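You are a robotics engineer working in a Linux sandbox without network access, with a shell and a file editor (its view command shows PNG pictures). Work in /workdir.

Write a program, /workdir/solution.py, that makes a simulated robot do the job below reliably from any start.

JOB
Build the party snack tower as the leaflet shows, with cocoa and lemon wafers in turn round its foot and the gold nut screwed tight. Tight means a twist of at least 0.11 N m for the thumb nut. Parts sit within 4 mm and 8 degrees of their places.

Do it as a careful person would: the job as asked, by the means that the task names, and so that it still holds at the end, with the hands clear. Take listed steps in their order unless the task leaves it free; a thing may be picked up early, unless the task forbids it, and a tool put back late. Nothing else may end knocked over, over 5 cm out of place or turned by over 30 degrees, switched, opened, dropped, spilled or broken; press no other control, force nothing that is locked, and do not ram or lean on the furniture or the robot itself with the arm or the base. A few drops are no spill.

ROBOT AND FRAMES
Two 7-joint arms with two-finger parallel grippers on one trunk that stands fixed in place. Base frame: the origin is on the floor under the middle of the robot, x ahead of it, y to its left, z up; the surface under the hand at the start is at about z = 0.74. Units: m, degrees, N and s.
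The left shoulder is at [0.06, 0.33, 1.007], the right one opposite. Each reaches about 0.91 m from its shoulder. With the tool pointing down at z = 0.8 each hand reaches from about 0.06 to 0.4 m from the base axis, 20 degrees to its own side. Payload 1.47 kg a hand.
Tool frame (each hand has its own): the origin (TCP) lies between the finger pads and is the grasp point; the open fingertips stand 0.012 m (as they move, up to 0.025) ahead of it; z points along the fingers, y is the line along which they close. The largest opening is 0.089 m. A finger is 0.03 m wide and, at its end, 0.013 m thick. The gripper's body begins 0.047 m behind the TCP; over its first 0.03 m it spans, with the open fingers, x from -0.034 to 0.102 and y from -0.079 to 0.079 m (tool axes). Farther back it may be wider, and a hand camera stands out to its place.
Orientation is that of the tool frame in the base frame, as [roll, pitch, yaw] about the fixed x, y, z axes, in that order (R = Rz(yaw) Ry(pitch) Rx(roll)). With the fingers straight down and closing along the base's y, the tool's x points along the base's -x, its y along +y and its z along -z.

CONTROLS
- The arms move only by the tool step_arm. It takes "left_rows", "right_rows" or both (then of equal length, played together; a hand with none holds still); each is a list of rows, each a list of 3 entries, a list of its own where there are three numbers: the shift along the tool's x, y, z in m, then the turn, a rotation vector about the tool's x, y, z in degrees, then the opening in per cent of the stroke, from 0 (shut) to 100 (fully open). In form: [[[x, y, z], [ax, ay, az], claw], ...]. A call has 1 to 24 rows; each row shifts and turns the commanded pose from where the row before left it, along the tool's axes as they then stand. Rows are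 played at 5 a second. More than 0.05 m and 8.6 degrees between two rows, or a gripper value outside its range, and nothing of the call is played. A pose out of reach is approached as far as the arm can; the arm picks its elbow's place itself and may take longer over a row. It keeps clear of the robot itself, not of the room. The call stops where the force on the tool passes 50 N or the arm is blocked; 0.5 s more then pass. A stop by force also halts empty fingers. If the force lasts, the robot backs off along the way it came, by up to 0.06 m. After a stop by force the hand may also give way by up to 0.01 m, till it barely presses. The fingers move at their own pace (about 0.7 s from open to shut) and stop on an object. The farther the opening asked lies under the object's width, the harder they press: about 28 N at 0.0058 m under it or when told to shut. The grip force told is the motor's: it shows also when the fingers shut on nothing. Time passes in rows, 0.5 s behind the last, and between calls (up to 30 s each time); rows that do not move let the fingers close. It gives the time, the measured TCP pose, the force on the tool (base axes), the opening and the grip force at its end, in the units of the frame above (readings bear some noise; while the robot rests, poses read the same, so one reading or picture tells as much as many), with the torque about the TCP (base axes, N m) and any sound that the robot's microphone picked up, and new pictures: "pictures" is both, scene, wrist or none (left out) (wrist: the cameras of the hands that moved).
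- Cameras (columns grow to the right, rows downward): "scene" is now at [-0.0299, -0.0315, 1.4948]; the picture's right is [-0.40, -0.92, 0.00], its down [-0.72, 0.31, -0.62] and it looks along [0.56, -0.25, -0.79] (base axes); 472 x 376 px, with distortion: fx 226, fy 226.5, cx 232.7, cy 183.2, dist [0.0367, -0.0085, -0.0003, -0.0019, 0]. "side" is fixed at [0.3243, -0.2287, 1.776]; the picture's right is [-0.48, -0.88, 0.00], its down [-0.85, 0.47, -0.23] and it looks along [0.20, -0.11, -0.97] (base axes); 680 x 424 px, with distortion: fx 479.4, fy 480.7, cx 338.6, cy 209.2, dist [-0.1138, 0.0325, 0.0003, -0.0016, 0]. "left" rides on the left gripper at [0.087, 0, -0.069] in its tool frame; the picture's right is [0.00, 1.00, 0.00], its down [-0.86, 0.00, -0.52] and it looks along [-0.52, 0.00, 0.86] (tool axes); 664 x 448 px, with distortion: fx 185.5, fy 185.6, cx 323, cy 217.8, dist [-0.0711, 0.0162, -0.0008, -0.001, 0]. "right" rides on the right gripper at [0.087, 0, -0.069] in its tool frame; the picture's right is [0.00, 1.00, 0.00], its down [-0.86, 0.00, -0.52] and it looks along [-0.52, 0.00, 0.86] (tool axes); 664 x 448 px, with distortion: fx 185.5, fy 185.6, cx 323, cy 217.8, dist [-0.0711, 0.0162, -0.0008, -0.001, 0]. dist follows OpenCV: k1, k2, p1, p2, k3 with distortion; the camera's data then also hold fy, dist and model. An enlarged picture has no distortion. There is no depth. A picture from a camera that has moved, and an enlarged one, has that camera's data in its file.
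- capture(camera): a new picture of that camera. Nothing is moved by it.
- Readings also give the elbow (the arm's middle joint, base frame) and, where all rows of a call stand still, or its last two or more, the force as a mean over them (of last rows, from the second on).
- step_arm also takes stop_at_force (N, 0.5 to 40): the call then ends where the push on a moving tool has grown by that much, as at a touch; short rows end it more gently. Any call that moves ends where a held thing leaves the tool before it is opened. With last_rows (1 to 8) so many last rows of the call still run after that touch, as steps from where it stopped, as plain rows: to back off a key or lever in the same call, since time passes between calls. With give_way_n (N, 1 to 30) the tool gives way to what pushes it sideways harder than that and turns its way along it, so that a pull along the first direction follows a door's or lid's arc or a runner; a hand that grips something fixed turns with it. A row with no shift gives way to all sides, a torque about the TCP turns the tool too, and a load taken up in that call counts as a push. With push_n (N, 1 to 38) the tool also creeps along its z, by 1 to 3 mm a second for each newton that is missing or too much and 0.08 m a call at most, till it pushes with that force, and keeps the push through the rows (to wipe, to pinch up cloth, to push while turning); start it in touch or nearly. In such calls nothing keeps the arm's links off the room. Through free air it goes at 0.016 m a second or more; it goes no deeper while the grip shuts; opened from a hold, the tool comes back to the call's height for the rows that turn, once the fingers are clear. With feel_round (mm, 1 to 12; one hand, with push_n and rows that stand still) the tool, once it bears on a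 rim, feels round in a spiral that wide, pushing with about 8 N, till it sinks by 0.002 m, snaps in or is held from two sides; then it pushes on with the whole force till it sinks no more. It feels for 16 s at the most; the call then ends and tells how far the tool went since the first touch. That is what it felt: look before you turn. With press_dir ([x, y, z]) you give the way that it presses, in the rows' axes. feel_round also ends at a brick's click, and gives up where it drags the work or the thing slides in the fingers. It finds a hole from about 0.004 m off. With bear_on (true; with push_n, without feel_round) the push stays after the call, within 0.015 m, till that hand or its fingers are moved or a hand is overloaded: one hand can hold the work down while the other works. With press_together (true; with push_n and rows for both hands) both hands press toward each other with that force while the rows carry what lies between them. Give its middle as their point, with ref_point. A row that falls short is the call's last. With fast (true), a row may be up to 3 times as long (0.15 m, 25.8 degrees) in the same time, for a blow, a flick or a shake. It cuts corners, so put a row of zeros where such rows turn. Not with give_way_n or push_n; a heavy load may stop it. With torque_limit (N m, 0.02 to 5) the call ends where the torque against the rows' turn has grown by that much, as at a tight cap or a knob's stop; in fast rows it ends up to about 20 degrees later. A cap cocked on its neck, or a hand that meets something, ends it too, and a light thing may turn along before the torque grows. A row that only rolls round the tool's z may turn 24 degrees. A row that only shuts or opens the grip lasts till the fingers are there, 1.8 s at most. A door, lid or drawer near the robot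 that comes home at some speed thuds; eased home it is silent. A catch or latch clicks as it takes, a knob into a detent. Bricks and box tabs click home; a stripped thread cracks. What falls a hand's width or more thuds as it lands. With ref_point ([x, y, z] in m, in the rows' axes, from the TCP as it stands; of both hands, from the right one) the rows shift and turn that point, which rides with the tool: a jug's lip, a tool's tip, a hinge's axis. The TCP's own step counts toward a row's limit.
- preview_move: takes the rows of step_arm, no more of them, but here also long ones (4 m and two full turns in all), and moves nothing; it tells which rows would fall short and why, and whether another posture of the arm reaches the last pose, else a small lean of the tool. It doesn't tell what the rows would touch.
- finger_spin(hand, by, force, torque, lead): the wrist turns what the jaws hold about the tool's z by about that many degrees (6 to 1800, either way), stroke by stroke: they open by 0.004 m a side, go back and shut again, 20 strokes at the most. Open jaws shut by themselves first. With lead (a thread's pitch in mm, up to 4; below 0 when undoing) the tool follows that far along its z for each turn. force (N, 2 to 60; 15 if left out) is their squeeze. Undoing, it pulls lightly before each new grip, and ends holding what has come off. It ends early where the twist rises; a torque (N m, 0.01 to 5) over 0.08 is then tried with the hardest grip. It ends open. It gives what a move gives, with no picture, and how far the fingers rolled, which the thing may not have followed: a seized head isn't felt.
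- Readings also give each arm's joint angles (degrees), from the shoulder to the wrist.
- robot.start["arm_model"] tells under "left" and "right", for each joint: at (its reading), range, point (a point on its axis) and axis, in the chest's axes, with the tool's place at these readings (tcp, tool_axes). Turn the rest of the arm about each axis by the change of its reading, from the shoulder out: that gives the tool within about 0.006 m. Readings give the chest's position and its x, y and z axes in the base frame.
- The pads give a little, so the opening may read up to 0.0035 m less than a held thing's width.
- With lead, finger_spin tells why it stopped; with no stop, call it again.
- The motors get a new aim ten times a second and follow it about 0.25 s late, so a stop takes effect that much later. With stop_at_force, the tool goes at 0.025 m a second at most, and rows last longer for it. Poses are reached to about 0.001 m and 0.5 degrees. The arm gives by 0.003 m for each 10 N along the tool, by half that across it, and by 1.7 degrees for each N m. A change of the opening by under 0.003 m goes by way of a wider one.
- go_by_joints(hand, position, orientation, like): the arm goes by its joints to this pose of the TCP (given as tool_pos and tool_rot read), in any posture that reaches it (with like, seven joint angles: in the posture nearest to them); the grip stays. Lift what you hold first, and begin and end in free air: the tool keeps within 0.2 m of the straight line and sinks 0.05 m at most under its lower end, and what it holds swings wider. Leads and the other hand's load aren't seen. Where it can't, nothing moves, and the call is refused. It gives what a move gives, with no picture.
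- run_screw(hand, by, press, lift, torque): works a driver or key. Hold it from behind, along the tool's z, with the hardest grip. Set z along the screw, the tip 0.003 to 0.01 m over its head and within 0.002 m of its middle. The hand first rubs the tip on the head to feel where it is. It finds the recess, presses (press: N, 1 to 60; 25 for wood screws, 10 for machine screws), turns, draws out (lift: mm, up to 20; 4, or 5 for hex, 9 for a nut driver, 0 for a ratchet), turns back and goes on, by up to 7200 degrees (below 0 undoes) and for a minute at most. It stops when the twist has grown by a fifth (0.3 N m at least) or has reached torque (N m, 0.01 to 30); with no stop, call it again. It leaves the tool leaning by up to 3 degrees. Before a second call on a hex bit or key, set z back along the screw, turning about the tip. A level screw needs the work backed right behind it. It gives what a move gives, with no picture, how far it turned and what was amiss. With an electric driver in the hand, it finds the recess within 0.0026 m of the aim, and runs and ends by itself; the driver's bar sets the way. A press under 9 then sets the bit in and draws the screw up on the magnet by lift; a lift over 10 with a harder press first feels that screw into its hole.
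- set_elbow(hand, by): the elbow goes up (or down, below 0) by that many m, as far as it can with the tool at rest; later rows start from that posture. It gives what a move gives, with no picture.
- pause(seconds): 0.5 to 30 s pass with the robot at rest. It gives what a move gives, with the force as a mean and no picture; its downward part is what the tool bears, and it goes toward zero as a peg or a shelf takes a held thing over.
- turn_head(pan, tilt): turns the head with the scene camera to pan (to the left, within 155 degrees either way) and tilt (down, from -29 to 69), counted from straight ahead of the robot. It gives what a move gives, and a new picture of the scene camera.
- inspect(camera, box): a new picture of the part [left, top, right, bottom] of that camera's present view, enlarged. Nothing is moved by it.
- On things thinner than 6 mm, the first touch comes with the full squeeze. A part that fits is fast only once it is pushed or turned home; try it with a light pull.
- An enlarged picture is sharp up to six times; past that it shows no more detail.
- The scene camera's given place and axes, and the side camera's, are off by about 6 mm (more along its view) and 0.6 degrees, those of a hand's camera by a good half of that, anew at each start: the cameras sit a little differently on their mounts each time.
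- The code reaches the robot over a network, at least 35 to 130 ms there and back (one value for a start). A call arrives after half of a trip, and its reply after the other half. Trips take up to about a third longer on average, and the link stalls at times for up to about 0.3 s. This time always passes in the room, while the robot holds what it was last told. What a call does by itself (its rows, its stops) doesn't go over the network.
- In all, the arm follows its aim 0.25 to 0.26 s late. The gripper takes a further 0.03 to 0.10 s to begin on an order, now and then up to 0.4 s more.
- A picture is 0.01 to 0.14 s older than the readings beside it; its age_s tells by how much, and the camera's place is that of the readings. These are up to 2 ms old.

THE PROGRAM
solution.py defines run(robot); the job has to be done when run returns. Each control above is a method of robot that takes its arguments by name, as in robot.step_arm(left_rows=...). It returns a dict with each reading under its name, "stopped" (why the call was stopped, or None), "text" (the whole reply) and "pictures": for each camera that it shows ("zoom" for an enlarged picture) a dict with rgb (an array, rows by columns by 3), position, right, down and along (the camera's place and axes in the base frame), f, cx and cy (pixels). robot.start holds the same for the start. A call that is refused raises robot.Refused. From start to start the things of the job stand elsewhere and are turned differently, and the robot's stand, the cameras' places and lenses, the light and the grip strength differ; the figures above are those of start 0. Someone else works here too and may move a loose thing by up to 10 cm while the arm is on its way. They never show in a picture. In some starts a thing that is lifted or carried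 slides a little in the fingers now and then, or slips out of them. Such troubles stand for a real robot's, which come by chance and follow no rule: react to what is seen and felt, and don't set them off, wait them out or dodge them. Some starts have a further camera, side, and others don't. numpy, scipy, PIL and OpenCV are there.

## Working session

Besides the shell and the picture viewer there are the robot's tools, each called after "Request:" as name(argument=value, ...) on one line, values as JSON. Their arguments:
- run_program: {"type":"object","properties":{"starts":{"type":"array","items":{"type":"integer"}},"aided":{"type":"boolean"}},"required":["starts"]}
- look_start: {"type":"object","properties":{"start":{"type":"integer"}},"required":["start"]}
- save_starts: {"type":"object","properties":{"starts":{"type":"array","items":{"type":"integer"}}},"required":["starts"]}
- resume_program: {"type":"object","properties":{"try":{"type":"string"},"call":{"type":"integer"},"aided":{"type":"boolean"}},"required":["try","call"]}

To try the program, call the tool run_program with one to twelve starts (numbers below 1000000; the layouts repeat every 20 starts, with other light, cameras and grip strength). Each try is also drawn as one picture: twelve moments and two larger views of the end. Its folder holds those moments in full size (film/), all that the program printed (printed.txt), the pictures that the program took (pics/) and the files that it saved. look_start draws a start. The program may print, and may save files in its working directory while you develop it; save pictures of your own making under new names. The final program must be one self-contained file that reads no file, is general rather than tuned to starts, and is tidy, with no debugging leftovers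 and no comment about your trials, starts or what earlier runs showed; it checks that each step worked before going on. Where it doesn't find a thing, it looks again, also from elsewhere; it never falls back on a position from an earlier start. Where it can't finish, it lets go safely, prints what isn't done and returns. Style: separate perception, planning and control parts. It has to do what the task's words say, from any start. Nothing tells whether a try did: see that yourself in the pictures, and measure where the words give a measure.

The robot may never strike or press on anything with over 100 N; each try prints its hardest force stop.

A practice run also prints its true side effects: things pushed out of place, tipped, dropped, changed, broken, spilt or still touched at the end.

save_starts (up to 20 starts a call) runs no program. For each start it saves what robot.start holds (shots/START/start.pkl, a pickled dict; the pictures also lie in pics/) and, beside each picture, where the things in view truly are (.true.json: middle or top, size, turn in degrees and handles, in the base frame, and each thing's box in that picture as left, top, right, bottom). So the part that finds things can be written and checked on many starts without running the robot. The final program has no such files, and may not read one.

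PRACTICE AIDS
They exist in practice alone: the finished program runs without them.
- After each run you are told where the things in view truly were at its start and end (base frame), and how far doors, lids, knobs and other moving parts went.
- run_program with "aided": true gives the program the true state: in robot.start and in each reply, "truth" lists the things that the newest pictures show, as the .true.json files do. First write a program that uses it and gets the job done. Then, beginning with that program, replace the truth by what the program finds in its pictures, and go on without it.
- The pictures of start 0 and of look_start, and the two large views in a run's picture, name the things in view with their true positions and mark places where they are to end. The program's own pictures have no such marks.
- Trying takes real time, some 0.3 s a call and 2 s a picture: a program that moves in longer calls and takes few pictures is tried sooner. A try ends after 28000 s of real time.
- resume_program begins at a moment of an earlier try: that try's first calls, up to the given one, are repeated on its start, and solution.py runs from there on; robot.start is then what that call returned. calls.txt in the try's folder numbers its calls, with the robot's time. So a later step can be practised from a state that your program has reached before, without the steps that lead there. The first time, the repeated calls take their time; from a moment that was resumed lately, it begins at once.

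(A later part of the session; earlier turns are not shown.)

```bash
cd /workdir; cat src/d_planning.py
```

```text
# ======================================================================================================
# Planning
# ======================================================================================================

class Mishap(Exception):
    """A step did not go as planned."""


class Kinematics:
    """Forward and inverse kinematics of one arm, with the elbow kept upright."""
    WRIST = 0.247
    LOW, HIGH = np.array([[-140, -105, -90, 16, -120, 8, -173], [140, 105, 90, 178, 120, 160, 173]])

    def __init__(self, start, side):
        model = start["arm_model"][side]
        chest = shift(*start["chest position"])
        chest[:3, :3] = np.array(start["chest axes"]).T
        self.readings = np.radians(model["at"])
        self.points = carry(chest, np.array(model["point"]))
        self.axes = unit(np.array(model["axis"]) @ chest[:3, :3].T)
        self.tool = chest @ pose_of(model["tcp"], np.array(model["tool_axes"]).T)
        self.shoulder = self.points[0]

    def forward(self, joints):
        """Tool poses, and each joint's point and axis, for rows of joint angles in radians."""
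        pose, points, axes = np.tile(np.eye(4), (len(joints), 1, 1)), [], []
        for point, axis, angles in zip(self.points, self.axes, (joints - self.readings).T[..., None, None]):
            points.append(pose[:, :3, :3] @ point + pose[:, :3, 3])
            axes.append(pose[:, :3, :3] @ axis)
            cross, link = np.cross(np.eye(3), axis), np.tile(np.eye(4), (len(joints), 1, 1))
            link[:, :3, :3] += np.sin(angles) * cross + (1 - np.cos(angles)) * (cross @ cross)
            link[:, :3, 3] = point - link[:, :3, :3] @ point
            pose = pose @ link
        return pose @ self.tool, np.stack(points, 1), np.stack(axes, 1)

    def solve(self, tools):
        """Joint angles for a stack of tool poses, and by how many degrees each stays inside the easy range."""
        goal, along, free = tools[:, :3, 3], tools[:, :3, 2], [0, 1, 3, 4, 5]
        wrist = goal - self.WRIST * along - self.shoulder
        joints = np.tile(np.radians([0.0, 10, 0, 90, 0, 70, 0]), (len(tools), 1))
        joints[:, 0] = np.arctan2(wrist[:, 1], wrist[:, 0]) * np.sign(self.axes[0, 2])
        for _ in range(18):
            pose, points, axes = self.forward(joints)
            error = np.c_[goal - pose[:, :3, 3], 0.3 * (along - pose[:, :3, 2])]
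            slopes = np.concatenate([np.cross(axes[:, free], pose[:, None, :3, 3] - points[:, free]),
                                     0.3 * np.cross(axes[:, free], pose[:, None, :3, 2])], 2)
            step = np.linalg.solve(slopes @ slopes.swapaxes(1, 2) + 1e-4 * np.eye(5), slopes @ error[..., None])[..., 0]
            joints[:, free] += step / np.maximum(1, np.abs(step).max(1, keepdims=True) / 0.35)
        have, want = pose[:, :3, 0], tools[:, :3, 0]
        joints[:, 6] = np.arctan2((np.cross(have, want) * axes[:, 6]).sum(1), (have * want).sum(1))
        margin = np.minimum(np.degrees(joints) - self.LOW, self.HIGH - np.degrees(joints)).min(1)
        return joints, np.where(np.linalg.norm(error, axis=1) < 0.001, margin, -90.0)

    def first_reached(self, tools):
        """The first of the tool poses that the arm reaches with ease."""
        tools = np.array(tools)
        reached = np.flatnonzero(self.solve(tools)[1] > 1)
        if not len(reached):
            raise Mishap("a place is out of reach")
        return tools[reached[0]]


class Terrain:
    """The heights of all that stands on the table, widened by each of a row of safety margins.

    What is clear of it at one pose is clear all the way straight up from there.
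    """

    def __init__(self, scene, parts, chart, widenings, ground):
        backdrop = scene.backdrop[scene.chart.index(chart.places)]
        heights = np.where(backdrop > 0, scene.table + backdrop, ground).astype(np.float32)
        for part in parts:
            points = carry(part.pose, part.shape.cloud)
            points = points[np.argsort(points[:, 2])]
            cells = chart.index(points)
            heights[cells] = np.maximum(heights[cells], points[:, 2])
        self.chart, self.layers = chart, {}
        for count in range(1, max(widenings) + 1):
            pattern = cv2.MORPH_RECT if count % 2 else cv2.MORPH_CROSS
            heights = cv2.dilate(heights, cv2.getStructuringElement(pattern, (3, 3)))
            if count in widenings:
                self.layers[count * chart.cell] = heights + count * chart.cell

    def clearance(self, poses, points):
        """For each pose, the widest margin that the points keep."""
        world = carry(poses.astype(np.float32), points.astype(np.float32))
        cells, result = self.chart.index(world), np.zeros(len(poses))
        for margin, heights in self.layers.items():
            result[(world[..., 2] > heights[cells]).all(1)] = margin
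        return result


class Grip:
    """A way to take a part.

    The fingers close across `width`, and reach `lead` past the point about which the hand leans. They stay `skim`
    above the table and above the part's own `floor`. With it the part is let go `short` of its place, and the hand
    then backs out by `retreat`. A grip that is not `final` only serves to put the part somewhere handier.
    """

    def __init__(self, width, point, yaw=0, leans=(0, 15, 30, 45, 60, 90), lead=0.01, floor=-1.0, skim=0.002,
                 short=0.0, retreat=0.0, final=True, cost=0):
        self.width, self.floor, self.skim, self.short, self.retreat = width, floor, skim, short, retreat
        self.final, self.cost = final, cost
        self.wide, self.loose = width + 0.013, max(width + 0.007 * (width > 0.005), 0.006)
        self.tools = np.array([shift(*point) @ pointing_down(yaw, lean) @ shift(0, 0, lead - fingertip(width))
                               for lean in sorted({*leans, *(-lean for lean in leans)})])

    def gap(self, part, tools, table):
        """How far the shut fingertips stay above the table or the part's floor, at one tool pose or at a stack."""
        tips = np.array([[x, y, fingertip(self.width)] for x in (-0.015, 0.015) for y in (-0.02, 0.02)])
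        return carry(tools, tips)[..., 2].min(-1) - max(table, part.pose[2, 3] + self.floor)


def collar_grips(collar, lean, short):
    point = (0, collar.corners[:, 1].max() - 0.001, collar.height - 0.014)
    return [Grip(0.002, point, yaw, leans, lead=0, short=short, final=leans == (lean,))
            for yaw in (0, 180) for leans in ((lean,), (15 - 15 * (lean > 0), 35))]


LYING = (30, 45, 60, 90)
WAFER_GRIPS = [Grip(0.04, (0, 0.008, 0.08), 90), Grip(0.04, (0, -0.008, 0.08), 90),
               Grip(0.02, (0, 0, 0.08), final=False), Grip(0.04, (0, 0, 0.045), 90, (90,), final=False),
               Grip(0.02, (0, 0, 0.045), 0, (90,), final=False)]
GRIPS = {
    POST: [Grip(0.024, (0, 0, 0.1185)), Grip(0.0277, (0, 0, 0.115), 90, LYING, cost=10),
           Grip(0.0277, (0, 0, 0.075), 90, LYING, cost=20), Grip(0.0277, (0, 0, 0.03), 90, (90,), final=False)],
    COCOA: WAFER_GRIPS,
    LEMON: WAFER_GRIPS,
    LARGE_COLLAR: collar_grips(LARGE_COLLAR, 19, 0.046),
    TIER: [Grip(0.032, (0, 0, 0.0187), yaw, (0, 12), lead=0, floor=0.0175, skim=0.001) for yaw in (0, 30)],
    NUT: [Grip(0.03, (0, 0, 0.025), leans=(0,), lead=0.008),
          Grip(0.03, (0, 0, 0.025), leans=(20, 45, 60, 90, 135), lead=0.008, final=False)],
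    ROLL: [Grip(0.02, (0, 0, 0.059)), Grip(0.02, (0, 0, 0.03), leans=(90,), final=False)],
    SMALL_COLLAR: collar_grips(SMALL_COLLAR, 0, 0.006),
    STAR: [Grip(0.008, (0, 0, 0.065)),
           Grip(0.008, (0, 0, 0.021), 90, (35, 45, 55, 90), lead=0.004, skim=0, short=0.007, retreat=0.03, cost=10)],
}


class Load(Part):
    """A part in the fingers: its pose in the tool's frame, where it came from, and the tries made to fit it."""

    def __init__(self, part, tool, grip):
        super().__init__(part.shape, inverse(tool) @ part.pose)
        self.origin, self.grip, self.tries = part.pose, grip, 0


def hand_points(opening, load=None):
    skin = hand_model(round(1000 * opening))[1]
    return skin if load is None else np.r_[skin, carry(load.pose, load.shape.edges[:, :3])]


def finger_bearing(load):
    """In which direction from a held collar's middle the ends of the fingers are."""
    finger = inverse(load.pose) @ [0, 0, fingertip(0) - 0.012, 1]
    return np.degrees(np.arctan2(finger[1], finger[0]))


def slot_spins(slot, load):
    """Turns of the part about its axis that are as good as the slot's own pose."""
    if slot.shape in COLLARS:
        return BASE.spins() @ turn(Z, -finger_bearing(load))
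    return BASE.spins() if slot.shape is STAR else slot.shape.spins()


class Planner:
    """Chooses grips, places and ways through the air for one arm."""

    def __init__(self, kinematics, scene):
        self.kinematics, self.scene, self.failed = kinematics, scene, []

    def site(self, centre, parts):
        chart = Chart(centre[:2] - 0.3, centre[:2] + 0.3, 0.0015)
        near = [part for part in parts if np.linalg.norm(part.middle - centre) < 0.45]
        return Terrain(self.scene, near, chart, (1, 2, 3, 5, 8, 13), 0.0)

    def strain(self, tools, opening, terrain, lift=0.1):
        """How awkward each tool pose is; infinite where the hand has no room or cannot come straight down."""
        costs = np.full(len(tools), np.inf)
        level = np.flatnonzero((tilt(tools) > 117) & (np.abs(tools[:, 2, 1]) < 0.4))
        if len(level):
            tools = tools[level]
            column = np.concatenate([raised(tools, height) for height in (0, lift, lift + 0.07)])
            margins = self.kinematics.solve(column)[1].reshape(3, -1)
            points = hand_points(opening)
            ease, room = margins[:2].min(0), terrain.clearance(tools, points)
            room[carry(tools, points[points[:, 2] < -0.02])[..., 2].min(1) < self.scene.table + 0.006] = 0
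            cost = (0.04 / np.maximum(room, 1e-4) + 0.4 * np.maximum(0, 15 - ease) + 4 * (margins[2] < 2)
                    + (180 - tilt(tools)) / 8)
            for pose in self.failed:
                cost += 25 * (np.abs((tools - pose) * [1, 1, 1, 10]).max((1, 2)) < 0.15)
            costs[level] = np.where((room > 0) & (ease > 3), cost, np.inf)
        return costs

    def has_room(self, part, tool, opening):
        terrain = self.site(part.middle, self.scene.parts(but=part))
        return np.isfinite(self.strain(tool[None], opening, terrain)[0])

    def takes(self, part):
        """For each grip and lean, the easiest way to take the part: (cost, tool pose, load)."""
        terrain, options = self.site(part.middle, self.scene.parts(but=part)), []
        for grip in GRIPS[part.shape]:
            tools = (part.pose @ part.shape.spins() @ grip.tools[:, None]).reshape(-1, 4, 4)
            rises = np.maximum(0, grip.skim - grip.gap(part, tools, self.scene.table))
            tools[:, 2, 3] += rises
            costs = self.strain(tools, grip.wide, terrain) + grip.cost + np.where(rises > 0.019, np.inf, 200 * rises)
            for cost, row in zip(costs.reshape(len(grip.tools), -1), tools.reshape(len(grip.tools), -1, 4, 4)):
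                if np.isfinite(cost.min()):
                    tool = row[cost.argmin()]
                    options.append((cost.min(), tool, Load(part, tool, grip)))
        return sorted(options, key=lambda option: option[0])

    def fittings(self, loads, slots):
        """Yields for each load the easiest way to set it into one of the slots: (cost, slot, spin)."""
        tower = self.scene.tower
        collar = any(slot.shape in COLLARS for slot in slots)
        terrain = self.site(tower.pose[:3, 3], self.scene.loose if collar else self.scene.parts())
        for load in loads:
            ways = [(slot, spin) for slot in slots if slot.shape is load.shape for spin in slot_spins(slot, load)]
            if not (ways and load.grip.final):
                yield np.inf, None, None
                continue
            tools = np.array([raised(tower.place_of(slot), load.grip.short) @ spin @ inverse(load.pose)
                              for slot, spin in ways])
            costs = self.strain(tools, load.grip.loose, terrain, ways[0][0].over + 0.04)
            yield costs.min(), *ways[costs.argmin()]

    def fitting(self, load, slots):
        return next(self.fittings([load], slots))

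    def elbow_room(self, but):
        """For each cell of the table, how far it is from anything but bare wood and the given part."""
        chart, free = self.scene.chart, np.uint8(self.scene.bare)
        if but is not None:
            free[chart.index(carry(but.pose, but.shape.cloud))] = 1
        for part in self.scene.parts(but):
            free[chart.index(carry(part.pose, part.shape.cloud))] = 0
        return cv2.distanceTransform(free * (self.scene.backdrop == 0), cv2.DIST_L2, 5) * chart.cell

    def free_spots(self, shape, rest, but):
        """Places on bare wood with room round them, within easy reach."""
        chart = self.scene.chart
        room = self.elbow_room(but) - np.linalg.norm(carry(rest, shape.corners)[:, :2], axis=1).max()
        reach = np.linalg.norm(chart.places - self.kinematics.shoulder[:2], axis=-1)
        score = np.where(room > 0.015, 1 + 4 * np.minimum(room, 0.07) - np.abs(reach - 0.5), 0).astype(np.float32)
        return [shift(*chart.place(*cell), self.scene.table) for cell in peaks(score, 4)]

    def standings(self, loads, rest, but=None):
        """For each load, the ways to put it on the table in the given rest, the easiest first: (cost, its pose)."""
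        found = [[] for _ in loads]
        if loads[0].shape is STAR and tilt(rest) < 1:
            return found
        for spot in self.free_spots(loads[0].shape, rest, but):
            terrain = self.site(spot[:3, 3], self.scene.parts(but))
            poses = np.array([spot @ turn(Z, yaw) @ rest for yaw in range(0, 360, 30)])
            for ways, load in zip(found, loads):
                costs = self.strain(poses @ inverse(load.pose), load.grip.wide, terrain)
                ways += [(cost, pose) for cost, pose in zip(costs, poses) if np.isfinite(cost)]
        return [sorted(ways, key=lambda way: way[0]) for ways in found]

    def lay_by(self, load, slots):
        """Where to put a load down: if possible so that it can go from there straight into one of the slots."""
        poses = [pose for rest in load.shape.rests for _, pose in self.standings([load], rest)[0][:24]]
        handy = (pose for pose in poses if self.direct([Part(load.shape, pose)], slots))
        return next(handy, poses[0] if poses else load.origin)

    def direct(self, parts, slots):
        """The easiest way to take one of the parts and set it into a slot: (part, tool pose, load), or None."""
        ways = sorted(((cost, part, tool, load) for part in parts for cost, tool, load in self.takes(part)[:10]),
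                      key=lambda way: way[0])
        least, best = np.inf, None
        for (cost, *way), fitting in zip(ways, self.fittings([way[3] for way in ways], slots)):
            if cost + fitting[0] < least:
                least, best = cost + fitting[0], way
            if least < cost + 6:
                break
        return best

    def indirect(self, parts):
        """The easiest way to take one of the parts and put it elsewhere, upright if it can be, or None."""
        for index, part in itertools.product(range(3), parts):
            options = self.takes(part)[:10] if index < len(part.shape.rests) else []
            if options:
                stands = self.standings([load for _, _, load in options], part.shape.rests[index], part)
                totals = [option[0] + ways[0][0] if ways else np.inf for option, ways in zip(options, stands)]
                if np.isfinite(totals).any():
                    return (part, *options[int(np.argmin(totals))][1:])
        return None

    def raking(self, part):
        """A tool pose with the shut fingers on top of a hemmed-in part, and the shift that draws it into the open."""
        cloud, room = carry(part.pose, part.shape.cloud), self.elbow_room(part)

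        def freedom(way):
            return sum(np.sqrt(room[self.scene.chart.index(cloud + share * way)]).mean() for share in (0.3, 0.6, 1))
        way = max(np.c_[polygon(0.045, 16), np.zeros(16)], key=freedom)
        spot = cloud[np.argmax(cloud[:, 2] - 0.15 * np.linalg.norm((cloud - part.middle)[:, :2], axis=1))]
        tools = np.array([shift(*spot + 0.15 * way) @ pointing_down(yaw) @ shift(0, 0, -fingertip(0))
                          for yaw in range(0, 360, 15)])
        terrain = self.site(part.middle, self.scene.parts(but=part))
        costs = self.strain(tools, 0, terrain) + self.strain(shift(*way) @ tools, 0, terrain)
        if np.isinf(costs.min()):
            raise Mishap(f"there is no way to take the {part.shape.name}")
        return tools[costs.argmin()], way

    def route(self, start, posture, goal, points):
        """Poses that lead up from the start, across by the joints, and to a place straight above the goal."""
        scene, lifts = self.scene, np.array([0, 0.025, 0.05, 0.08, 0.11, 0.15, 0.19, 0.24, 0.3])
        chart = Chart(scene.chart.low, scene.chart.place(*scene.chart.size), 0.005)
        terrain = Terrain(scene, scene.parts(), chart, (1, 2, 5), scene.table)

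        def stops(poses, costs):
            joints, margins = self.kinematics.solve(np.array(poses))
            return [stop for stop, margin in zip(zip(costs, poses, joints), margins) if margin > -3]

        def room(first, second):
            count = 4 + int(np.degrees(np.abs(second - first) * [3, 3, 3, 3, 2, 2, 1]).max() / 8)
            return terrain.clearance(self.kinematics.forward(np.linspace(first, second, count))[0], points).min()

        ups, downs = (stops([raised(pose, lift) for lift in lifts], lifts) for pose in (start, goal))
        ups = [(0, start, np.radians(posture))] + [up for up in ups if up[0] > 0]
        middle = (start[:3, 3] + goal[:3, 3] + self.kinematics.shoulder) / 3 + 0.1 * X
        via = shift(*middle[:2], scene.table + 0.3) @ pointing_down(180, 10)
        vias = stops([via, raised(via, 0.12)], (0.4, 0.5))
        routes = [(up, down) for up in ups for down in downs] + list(itertools.product(ups, vias, downs))
        legs = functools.cache(lambda first, second: room(np.array(first), np.array(second)))
        for margin in (0.02, 0.009, 0.004):
            for way in sorted(routes, key=lambda way: sum(stop[0] for stop in way)):
                if all(legs(tuple(a[2]), tuple(b[2])) > margin for a, b in zip(way, way[1:])):
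                    return [stop[1] for stop in way]
        raise Mishap("there is no clear way through the air")
```

```bash
cd /workdir; cat src/f_job.py
```

```text
# ======================================================================================================
# The job
# ======================================================================================================

PARKED = shift(0.3, 0.3, 1.08) @ pointing_down(90)
FIRST_LOOKOUTS = [(0.42, -0.2), (0.42, 0.05), (0.42, -0.5), (0.62, -0.2), (0.62, 0.05), (0.62, -0.5)]
# Places to look from, counted from the base: the usual ones, then others for what those do not show.
LOOKOUTS = [(0, 0.22), (0.2, 0.22), (0.2, -0.02), (0.2, -0.26), (0.2, -0.48), (0, -0.48), (0, -0.26), (0, -0.02)]
SPARE_LOOKOUTS = [(0.1, 0.1), (0.1, -0.14), (0.1, -0.37), (0.1, -0.62), (0.3, -0.4), (0.3, -0.14), (-0.1, -0.3),
                  (-0.1, 0.1)]
# Shifts along the tool's x and y with which a part that does not go in is tried again; x is the less sure.
PECKS = np.array([0.00065 * np.sqrt(k) * np.array([1.6 * np.cos(2.4 * k), np.sin(2.4 * k)]) for k in range(28)])
# The twist in N m to which the nut is tightened, with a good margin over what the job asks.
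TIGHT = 0.2
PATIENCE = 8


def box(centre, low, high):
    """The corners of a box, given from a centre."""
    return centre + np.array(list(itertools.product(*zip(low, high))))


class Builder:
    """Carries out the leaflet's steps with the right arm, and checks each one."""

    def __init__(self, robot):
        self.arm, self.idle_arm = Arm(robot, "right"), Arm(robot, "left")
        self.scene, self.steps = Scene(), leaflet_steps()
        self.planner = Planner(self.arm.kinematics, self.scene)
        self.unsure, self.tight, self.vain_searches, self.rakes = False, False, 0, 0

    def open_slots(self, slots=None):
        return [slot for slot in slots or itertools.chain(*self.steps) if slot not in self.scene.tower.filled]

    def wanted(self):
        return [HOLDER] + [slot.shape for slot in self.open_slots()]

    # ---- Moving and looking ----

    def travel(self, goal):
        arm = self.arm
        points = hand_points(arm.reading("opening"), arm.load)
        way = self.planner.route(arm.aim, arm.reading("joint angles"), goal, points)
        if distance(way[0], arm.aim) > 0.001 and not arm.glide(way[0]):
            raise Mishap("the hand was held back on its way up")
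        for pose in way[1:]:
            arm.swing(pose)
        if distance(way[-1], goal) > 0.001 and not arm.feel_to(goal, 8):
            raise Mishap("the hand met something on its way down")

    def rise(self, height):
        """Lifts the hand straight up, by the height or as far as it reaches."""
        lifts = [raised(self.arm.aim, lift) for lift in np.linspace(height, 0, 8)]
        self.arm.glide(self.arm.kinematics.first_reached(lifts), 0.008)

    def view_from(self, lookout, points):
        """A view of the points from a tool pose in free air, with the fingers opened out of the way."""
        self.travel(lookout)
        self.arm.set_fingers(Arm.STROKE)
        return self.arm.look(points)

    def overlook(self, spot):
        """A view of the table round a spot, from high above it."""
        spot, tool = np.r_[spot, self.scene.table], pointing_down(180, 20)
        tool = shift(*spot + 0.38 * Z - (tool @ self.arm.mount)[:3, 3]) @ tool
        inward = unit((self.arm.kinematics.shoulder - spot) * [1, 1, 0])
        lookout = self.arm.kinematics.first_reached([shift(*0.02 * k * inward) @ tool for k in range(20)])
        return self.view_from(lookout, box(spot, (-0.2, -0.36, 0), (0.29, 0.36, 0)))

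    def circle(self, spot, height, aside=0.0, top=0.1):
        """Views of a spot of the table, up to the top, from each side that the hand can get to at the height."""
        centre, views = np.r_[spot[:2], self.scene.table], []
        points = box(centre, (-0.1, -0.1, 0), (0.1, 0.1, top))
        for yaw in (60, 180, 300) if self.arm.aim[1, 0] > 0 else (300, 180, 60):
            lookout = shift(*centre + height * Z) @ pointing_down(yaw) @ shift(aside)
            with contextlib.suppress(Mishap):
                views.append(self.view_from(self.arm.kinematics.first_reached([lookout]), points))
        return views

    def calibrate(self, views):
        base = Part(BASE, self.scene.tower.pose)
        calibrate(self.arm.camera, base, views, self.scene.loose)
        self.scene.tower.pose, self.scene.table = base.pose, base.pose[2, 3]

    def survey(self):
        """Finds the base, calibrates the camera on it, and finds everything else."""
        scene, views = self.scene, []
        self.idle_arm.swing(PARKED)
        for spot in FIRST_LOOKOUTS:
            views.append(self.overlook(spot))
            if scene.tower.search(views, scene.chart, scene.table, []):
                break
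        else:
            raise Mishap("the base is not to be found")
        close = self.circle(scene.tower.pose[:3, 3], 0.235, top=BASE.height)
        views += [self.overlook(scene.tower.pose[:2, 3] + offset) for offset in LOOKOUTS]
        self.calibrate(close + closest_views(views, scene.tower.pose[:3, 3], 5))
        scene.map_table(views)
        scene.take_stock(views, self.wanted())
        self.unsure = bool(scene.missing(self.wanted()))
        if scene.having(POST):
            close += self.circle(scene.tower.pose[:3, 3], 0.13, top=BASE.height)
            self.calibrate(close + closest_views(views, scene.tower.pose[:3, 3], 5))

    def look_round(self, step):
        """Finds again whatever has moved or fallen: first near the hand, then all over the table."""
        scene, views = self.scene, []
        centre, hand = scene.tower.pose[:2, 3], self.arm.pose[:2, 3]
        if np.linalg.norm(hand - centre) < 0.13:
            self.audit(step)
        spots = sorted(centre + LOOKOUTS, key=lambda spot: np.linalg.norm(spot - hand)) + list(centre + SPARE_LOOKOUTS)
        for count, spot in enumerate(spots, 1):
            views.append(self.overlook(spot))
            if count in (2, 4, 8, 12, 16):
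                near = closest_views(views, scene.tower.pose[:3, 3], 3)
                tower_seen = not near or scene.follow_tower(near)
                if self.find_missing(views[-8:]) and tower_seen:
                    break
        else:
            self.vain_searches += not any(scene.having(slot.shape) for slot in self.open_slots(step))
        self.unsure = False

    def find_missing(self, views):
        """Seeks what is missing in the views, and looks closer at doubtful finds; tells whether all is found."""
        scene = self.scene
        doubtful = scene.take_stock(views, self.wanted(), fallen=True, least=SURE)
        if doubtful:
            views = views + [view for part in doubtful for view in self.circle(part.middle, 0.22, 0.03)]
            scene.forget(doubtful)
            scene.take_stock(views, self.wanted(), fallen=True)
        return set(scene.missing(self.wanted())) <= {HOLDER}

    def audit(self, slots):
        """Looks at the tower from all round, and notes which of the slots are filled as they should be."""
        scene, tower = self.scene, self.scene.tower
        top = tower.top - scene.table
        views = self.circle(tower.pose[:3, 3], max(top, 0.17) + 0.06, 0.07, top)
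        if not scene.follow_tower(views):
            raise Mishap("the tower is not to be seen")
        for slot in slots:
            self.note(slot, *scene.examine(slot, views))

    def note(self, slot, part, seated):
        """Books a slot as filled or open; a part that sits badly counts as loose again."""
        scene = self.scene
        scene.tower.filled = [other for other in scene.tower.filled if other is not slot] + [slot] * seated
        if part is not None:
            scene.loose = [other for other in scene.loose if not overlap(other, part)] + [part] * (not seated)

    # ---- Handling ----

    def fetch(self, slots):
        """Takes up a part for one of the slots, or else makes room to take one."""
        parts = [part for part in self.scene.loose if any(part.shape is slot.shape for slot in slots)]
        if not parts:
            raise Mishap(f"no {slots[0].shape.name} is to be found")
        choice = self.planner.direct(parts, slots) or self.planner.indirect(parts)
        if choice:
            self.pick(*choice)
        else:
            self.rake(parts[self.rakes % len(parts)])

    def hover(self, part, tool, opening):
        """Brings the hand over a tool pose at a part, and checks that part and its neighbours from there."""
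        arm, scene = self.arm, self.scene
        top = max(carry(part.pose, part.shape.corners)[:, 2].max() + 0.05, scene.table + 0.135)
        self.travel(arm.kinematics.first_reached([raised(tool, lift)
                                                  for lift in np.linspace(top - tool[2, 3], 0.04, 6)]))
        arm.set_fingers(opening)
        view = arm.look(box(part.middle, (-0.1, -0.1, -0.04), (0.1, 0.1, 0.04)))
        near = [other for other in scene.loose if np.linalg.norm(other.middle - part.middle) < 0.2]
        if not scene.check(near, [view]):
            raise Mishap("things have been moved")

    def reach_down(self, part, tool, grip):
        """Lowers the open fingers round the part; tells whether they got to the tool pose.

        The tips come forward as the fingers shut. Close above a surface they feel for it first, and back off.
        """
        arm, gap = self.arm, grip.gap(part, tool, self.scene.table)
        arm.glide(raised(tool, arm.aim[2, 3] - tool[2, 3]), 0.003)
        if gap > 0.004:
            return arm.feel_to(tool) or distance(arm.pose, tool) < 0.004
        if not arm.feel_to(raised(tool, 0.003)):
            return False
        advance = max(0, fingertip(grip.width) - fingertip(grip.wide))
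        untouched = arm.feel_to(raised(tool, -gap - advance - 0.003), 2.5, 0.0015)
        return arm.glide(tool if untouched else raised(arm.aim, advance + grip.skim), 0.002)

    def pick(self, part, tool, load):
        """Takes the part with the tool pose; where that fails, the part is forgotten and has to be found anew."""
        arm, name = self.arm, part.shape.name
        self.planner.failed.append(tool)
        self.hover(part, tool, load.grip.wide)
        tool, load.origin = part.pose @ inverse(load.pose), part.pose
        if not self.planner.has_room(part, tool, load.grip.wide):
            return
        self.scene.forget([part])
        if not self.reach_down(part, tool, load.grip):
            self.rise(0.1)
            raise Mishap(f"the hand met something on its way to the {name}")
        arm.set_fingers(0)
        if not arm.holds(load.grip.width):
            arm.set_fingers(load.grip.wide)
            self.rise(0.1)
            raise Mishap(f"the {name} was not between the fingers")
        load.pose = shift(*(inverse(arm.pose) @ tool)[:3, 3] * [1, 0, 1]) @ load.pose
        arm.load = load
        self.planner.failed.pop()

    def rake(self, part):
        """Presses a fingertip on a part that leaves no room for the fingers, and draws it into the open."""
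        arm = self.arm
        self.rakes += 1
        self.hover(part, self.planner.raking(part)[0], 0)
        tool, way = self.planner.raking(part)
        self.travel(raised(tool, 0.02))
        if not arm.feel_to(raised(tool, -0.006), 3, 0.003):
            arm.glide(shift(*way) @ arm.aim, 0.003, push_n=4)
        self.scene.forget([part])
        self.unsure = True
        self.rise(0.1)

    def look_with_load(self, points):
        """A view of the points and of the load, whose place in the fingers is measured anew."""
        arm = self.arm
        view = arm.look(np.r_[points, carry(arm.pose @ arm.load.pose, arm.load.shape.corners)])
        follow_load(arm.load, view, self.scene.parts())
        return view

    def put_down(self):
        """Sets the load on a free spot of the table."""
        arm, load = self.arm, self.arm.load
        place = self.planner.lay_by(load, [slot for slot in self.open_slots() if slot.shape is load.shape])
        self.travel(raised(place, 0.04) @ inverse(load.pose))
        self.look_with_load(place[None, :3, 3])
        arm.glide(raised(place, 0.035) @ inverse(load.pose), 0.004)
        arm.feel_to(raised(place, -0.004) @ inverse(load.pose), 4, 0.003)
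        arm.let_go()
        self.scene.loose.append(Part(load.shape, place))
        self.rise(0.05)

    def line_up(self, slots):
        """Brings the load just over a slot, measuring the tower on the way; gives the slot and the load's seat."""
        arm, scene, tower, load = self.arm, self.scene, self.scene.tower, self.arm.load
        views = []
        for close in (False, True):
            cost, slot, spin = self.planner.fitting(load, slots)
            if np.isinf(cost):
                raise Mishap(f"there is no room to set the {load.shape.name} in")
            seat = tower.place_of(slot) @ spin
            if close:
                goal = seat @ shift(0, 0, slot.over) @ inverse(load.pose)
                points = box(seat[:3, 3], (-0.06, -0.06, 0), (0.06, 0.06, 0.03))
            else:
                tool = raised(seat, max(tower.top, scene.table + 0.1) + 0.03 - seat[2, 3]) @ inverse(load.pose)
                back = -unit(tool[:3, 0] * [1, 1, 0])
                goal = arm.kinematics.first_reached([shift(*way * back - drop * Z) @ tool for drop in (0, 0.015)
                                                     for way in (0.08, 0.06, 0.04, 0.02, 0, -0.04)])
                points = box(tower.pose[:3, 3], (-0.1, -0.1, 0), (0.1, 0.1, tower.top - scene.table))
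            self.travel(goal)
            views.append(self.look_with_load(points))
            if not scene.follow_tower(views):
                raise Mishap("the tower is not to be seen")
        return slot, tower.place_of(slot) @ spin

    def insert(self, slot, seat):
        """Lowers the load into the slot, trying a little to each side if it meets the rim; tells whether it is in."""
        arm, short = self.arm, self.arm.load.grip.short
        across = unit(arm.aim[:3, 1] * [1, 1, 0])
        level_axes = np.c_[np.cross(across, Z), across]

        def tool(height, aside=(0, 0)):
            return shift(*level_axes @ aside) @ seat @ shift(0, 0, height) @ inverse(arm.load.pose)
        height = slot.depth + 0.004
        arm.glide(tool(slot.over), 0.003)
        if not arm.feel_to(tool(height), 5):
            return False
        arm.settle(tool(height))
        rim = 0.0
        for count, aside in enumerate(PECKS if slot.shape in (NUT, STAR) else 1.4 * PECKS[:18]):
            if count:
                arm.feel_to(tool(height, aside), 5, 0.001)
            arm.feel_to(tool(short - 0.002, aside), 5, 0.003)
            height = (inverse(seat) @ arm.pose @ arm.load.pose)[2, 3]
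            if height < max(slot.play + short, rim - 0.6 * slot.depth):
                return True
            rim, height = max(rim, height), height + 0.004
            arm.glide(raised(arm.aim, 0.004), 0.002)
        return False

    def lower_round_wafers(self, slot, seat):
        """Lowers the large collar, off centre till the inner finger is past the wafers' tops; tells if it went."""
        arm, short = self.arm, self.arm.load.grip.short
        outward = (seat @ turn(Z, finger_bearing(arm.load)))[:3, 0]

        def tool(height, aside):
            return shift(*aside * outward + height * Z) @ seat @ inverse(arm.load.pose)
        arm.glide(tool(slot.over, 0.008), 0.003)
        arm.settle(tool(slot.over, 0.008))
        for height, aside in ((short + 0.015, 0.008), (short + 0.002, 0.0015)):
            if not arm.feel_to(tool(height, aside), 3, 0.002):
                arm.glide(raised(arm.aim, 0.001))
                break
        return (inverse(seat) @ arm.pose @ arm.load.pose)[2, 3] < slot.play + short

    def screw_down(self, seat):
        """Spins the nut down its thread and tightens it; the hand ends open round it. Tells whether it is tight."""
        arm = self.arm
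        home, opening, arm.load = seat @ inverse(arm.load.pose), arm.load.grip.wide, None
        for _ in range(6):
            stopped = arm.spin(720, opening)
            lift = 0.0005 if stopped else max(0.0005, arm.pose[2, 3] - home[2, 3] - 0.001)
            arm.unwind(raised(home, lift))
            if stopped and self.tighten(opening):
                return True
        return False

    def tighten(self, opening):
        """Turns the nut in small steps, pressing so that the tower cannot turn along; tells whether it is tight.

        The post and the tier turn along to the end of their play; they are brought back to its middle.
        """
        arm, felt, sunk = self.arm, [0.0, 0.0], 0.0
        arm.set_fingers(0)
        while len(felt) < 30 and np.mean(felt[-2:]) < TIGHT:
            sink = 0.0012 * (arm.reading("wrist_force")[2] < 5 and sunk < 0.006)
            sunk += sink
            if not arm.play([raised(arm.aim, -sink) @ turn(Z, 4 if felt[-1] < 0.1 else 2)]):
                raise Mishap("the hand was held back at the nut")
            felt.append(arm.twist())
        for _ in range(5):
            arm.play([arm.aim @ turn(Z, -1.2)])
            if arm.twist() < 0.05:
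                break
        arm.play([raised(arm.aim, min(sunk, 0.002))])
        arm.play([arm.aim @ turn(Z, -3)])
        arm.set_fingers(opening)
        return np.mean(felt[-2:]) >= TIGHT

    def place(self, slots):
        """Sets the load into one of the slots and checks that it sits there."""
        arm, scene, load = self.arm, self.scene, self.arm.load
        load.tries += 1
        slot, seat = slots[0], scene.tower.place_of(slots[0])
        if not (load.shape is NUT and np.linalg.norm((seat - load.origin)[:2, 3]) < 0.004):
            slot, seat = self.line_up(slots)
            if not (self.lower_round_wafers if load.shape is LARGE_COLLAR else self.insert)(slot, seat):
                self.planner.failed.append(seat @ inverse(load.pose))
                raise Mishap(f"the {load.shape.name} does not go in")
        if load.shape is STAR:
            slot.pose = inverse(scene.tower.pose @ scene.tower.lean) @ seat
        if load.shape is NUT:
            self.tight = self.screw_down(seat)
        else:
            arm.let_go()
        self.rise(0.11 if load.shape is LARGE_COLLAR else 0.07)
        view = arm.look(box(seat[:3, 3], (-0.09, -0.09, 0), (0.09, 0.09, load.shape.height)))
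        scene.tower.filled.append(slot)
        if not (scene.follow_tower([view]) and scene.examine(slot, [view])[1]):
            self.audit([slot])
        if load.shape is NUT and not self.tight:
            self.note(slot, scene.examine(slot, [view])[0], False)
        if slot not in scene.tower.filled:
            raise Mishap(f"the {load.shape.name} does not sit right")

    # ---- The whole job ----

    def advance(self, step):
        """One move towards finishing the step."""
        load, slots = self.arm.load, self.open_slots(step)
        if load is None:
            self.look_round(step) if self.unsure else self.fetch(slots)
        elif load.tries < 2 and np.isfinite(self.planner.fitting(load, slots)[0]):
            self.place(slots)
        else:
            self.put_down()

    def build(self, step):
        """Finishes a step, in spite of a few mishaps."""
        mishaps = 0
        for _ in range(8 * (PATIENCE + len(step))):
            if not self.open_slots(step):
                return
            try:
                self.advance(step)
            except Mishap as mishap:
                print(f"Mishap: {mishap}.")
                mishaps, self.unsure = mishaps + 1, True
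                if mishaps > PATIENCE + len(step) or self.vain_searches > 2:
                    break
        raise Mishap(f"the step with the {step[0].shape.name} does not come off")

    def finish(self):
        """Builds all steps, looks the tower over, and makes good what is then found amiss on top of it."""
        for _ in range(2):
            for step in self.steps:
                self.build(step)
            self.audit(list(itertools.chain(*self.steps[-3:])))
            if not self.open_slots():
                return

    def withdraw(self):
        """Lets go of anything still held and takes the hand clear of the tower."""
        if self.arm.load is not None:
            self.put_down()
        self.overlook(self.scene.tower.pose[:2, 3] + (0, -0.26))

    def report(self):
        missing = collections.Counter(slot.shape.name for slot in self.open_slots())
        undone = [f"{count} x {name} not in place" for name, count in missing.items()]
        undone += ["nut not tight"] * (not self.tight)
        print("Not done: " + ", ".join(undone) + "." if undone else "The tower is built and its nut is tight.")


def run(robot):
    builder = Builder(robot)
    try:
        builder.survey()
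        builder.finish()
    except Mishap as mishap:
        print(f"Giving up: {mishap}.")
    try:
        builder.withdraw()
    except Mishap as mishap:
        print(f"The hand could not be taken clear: {mishap}.")
    builder.report()
```

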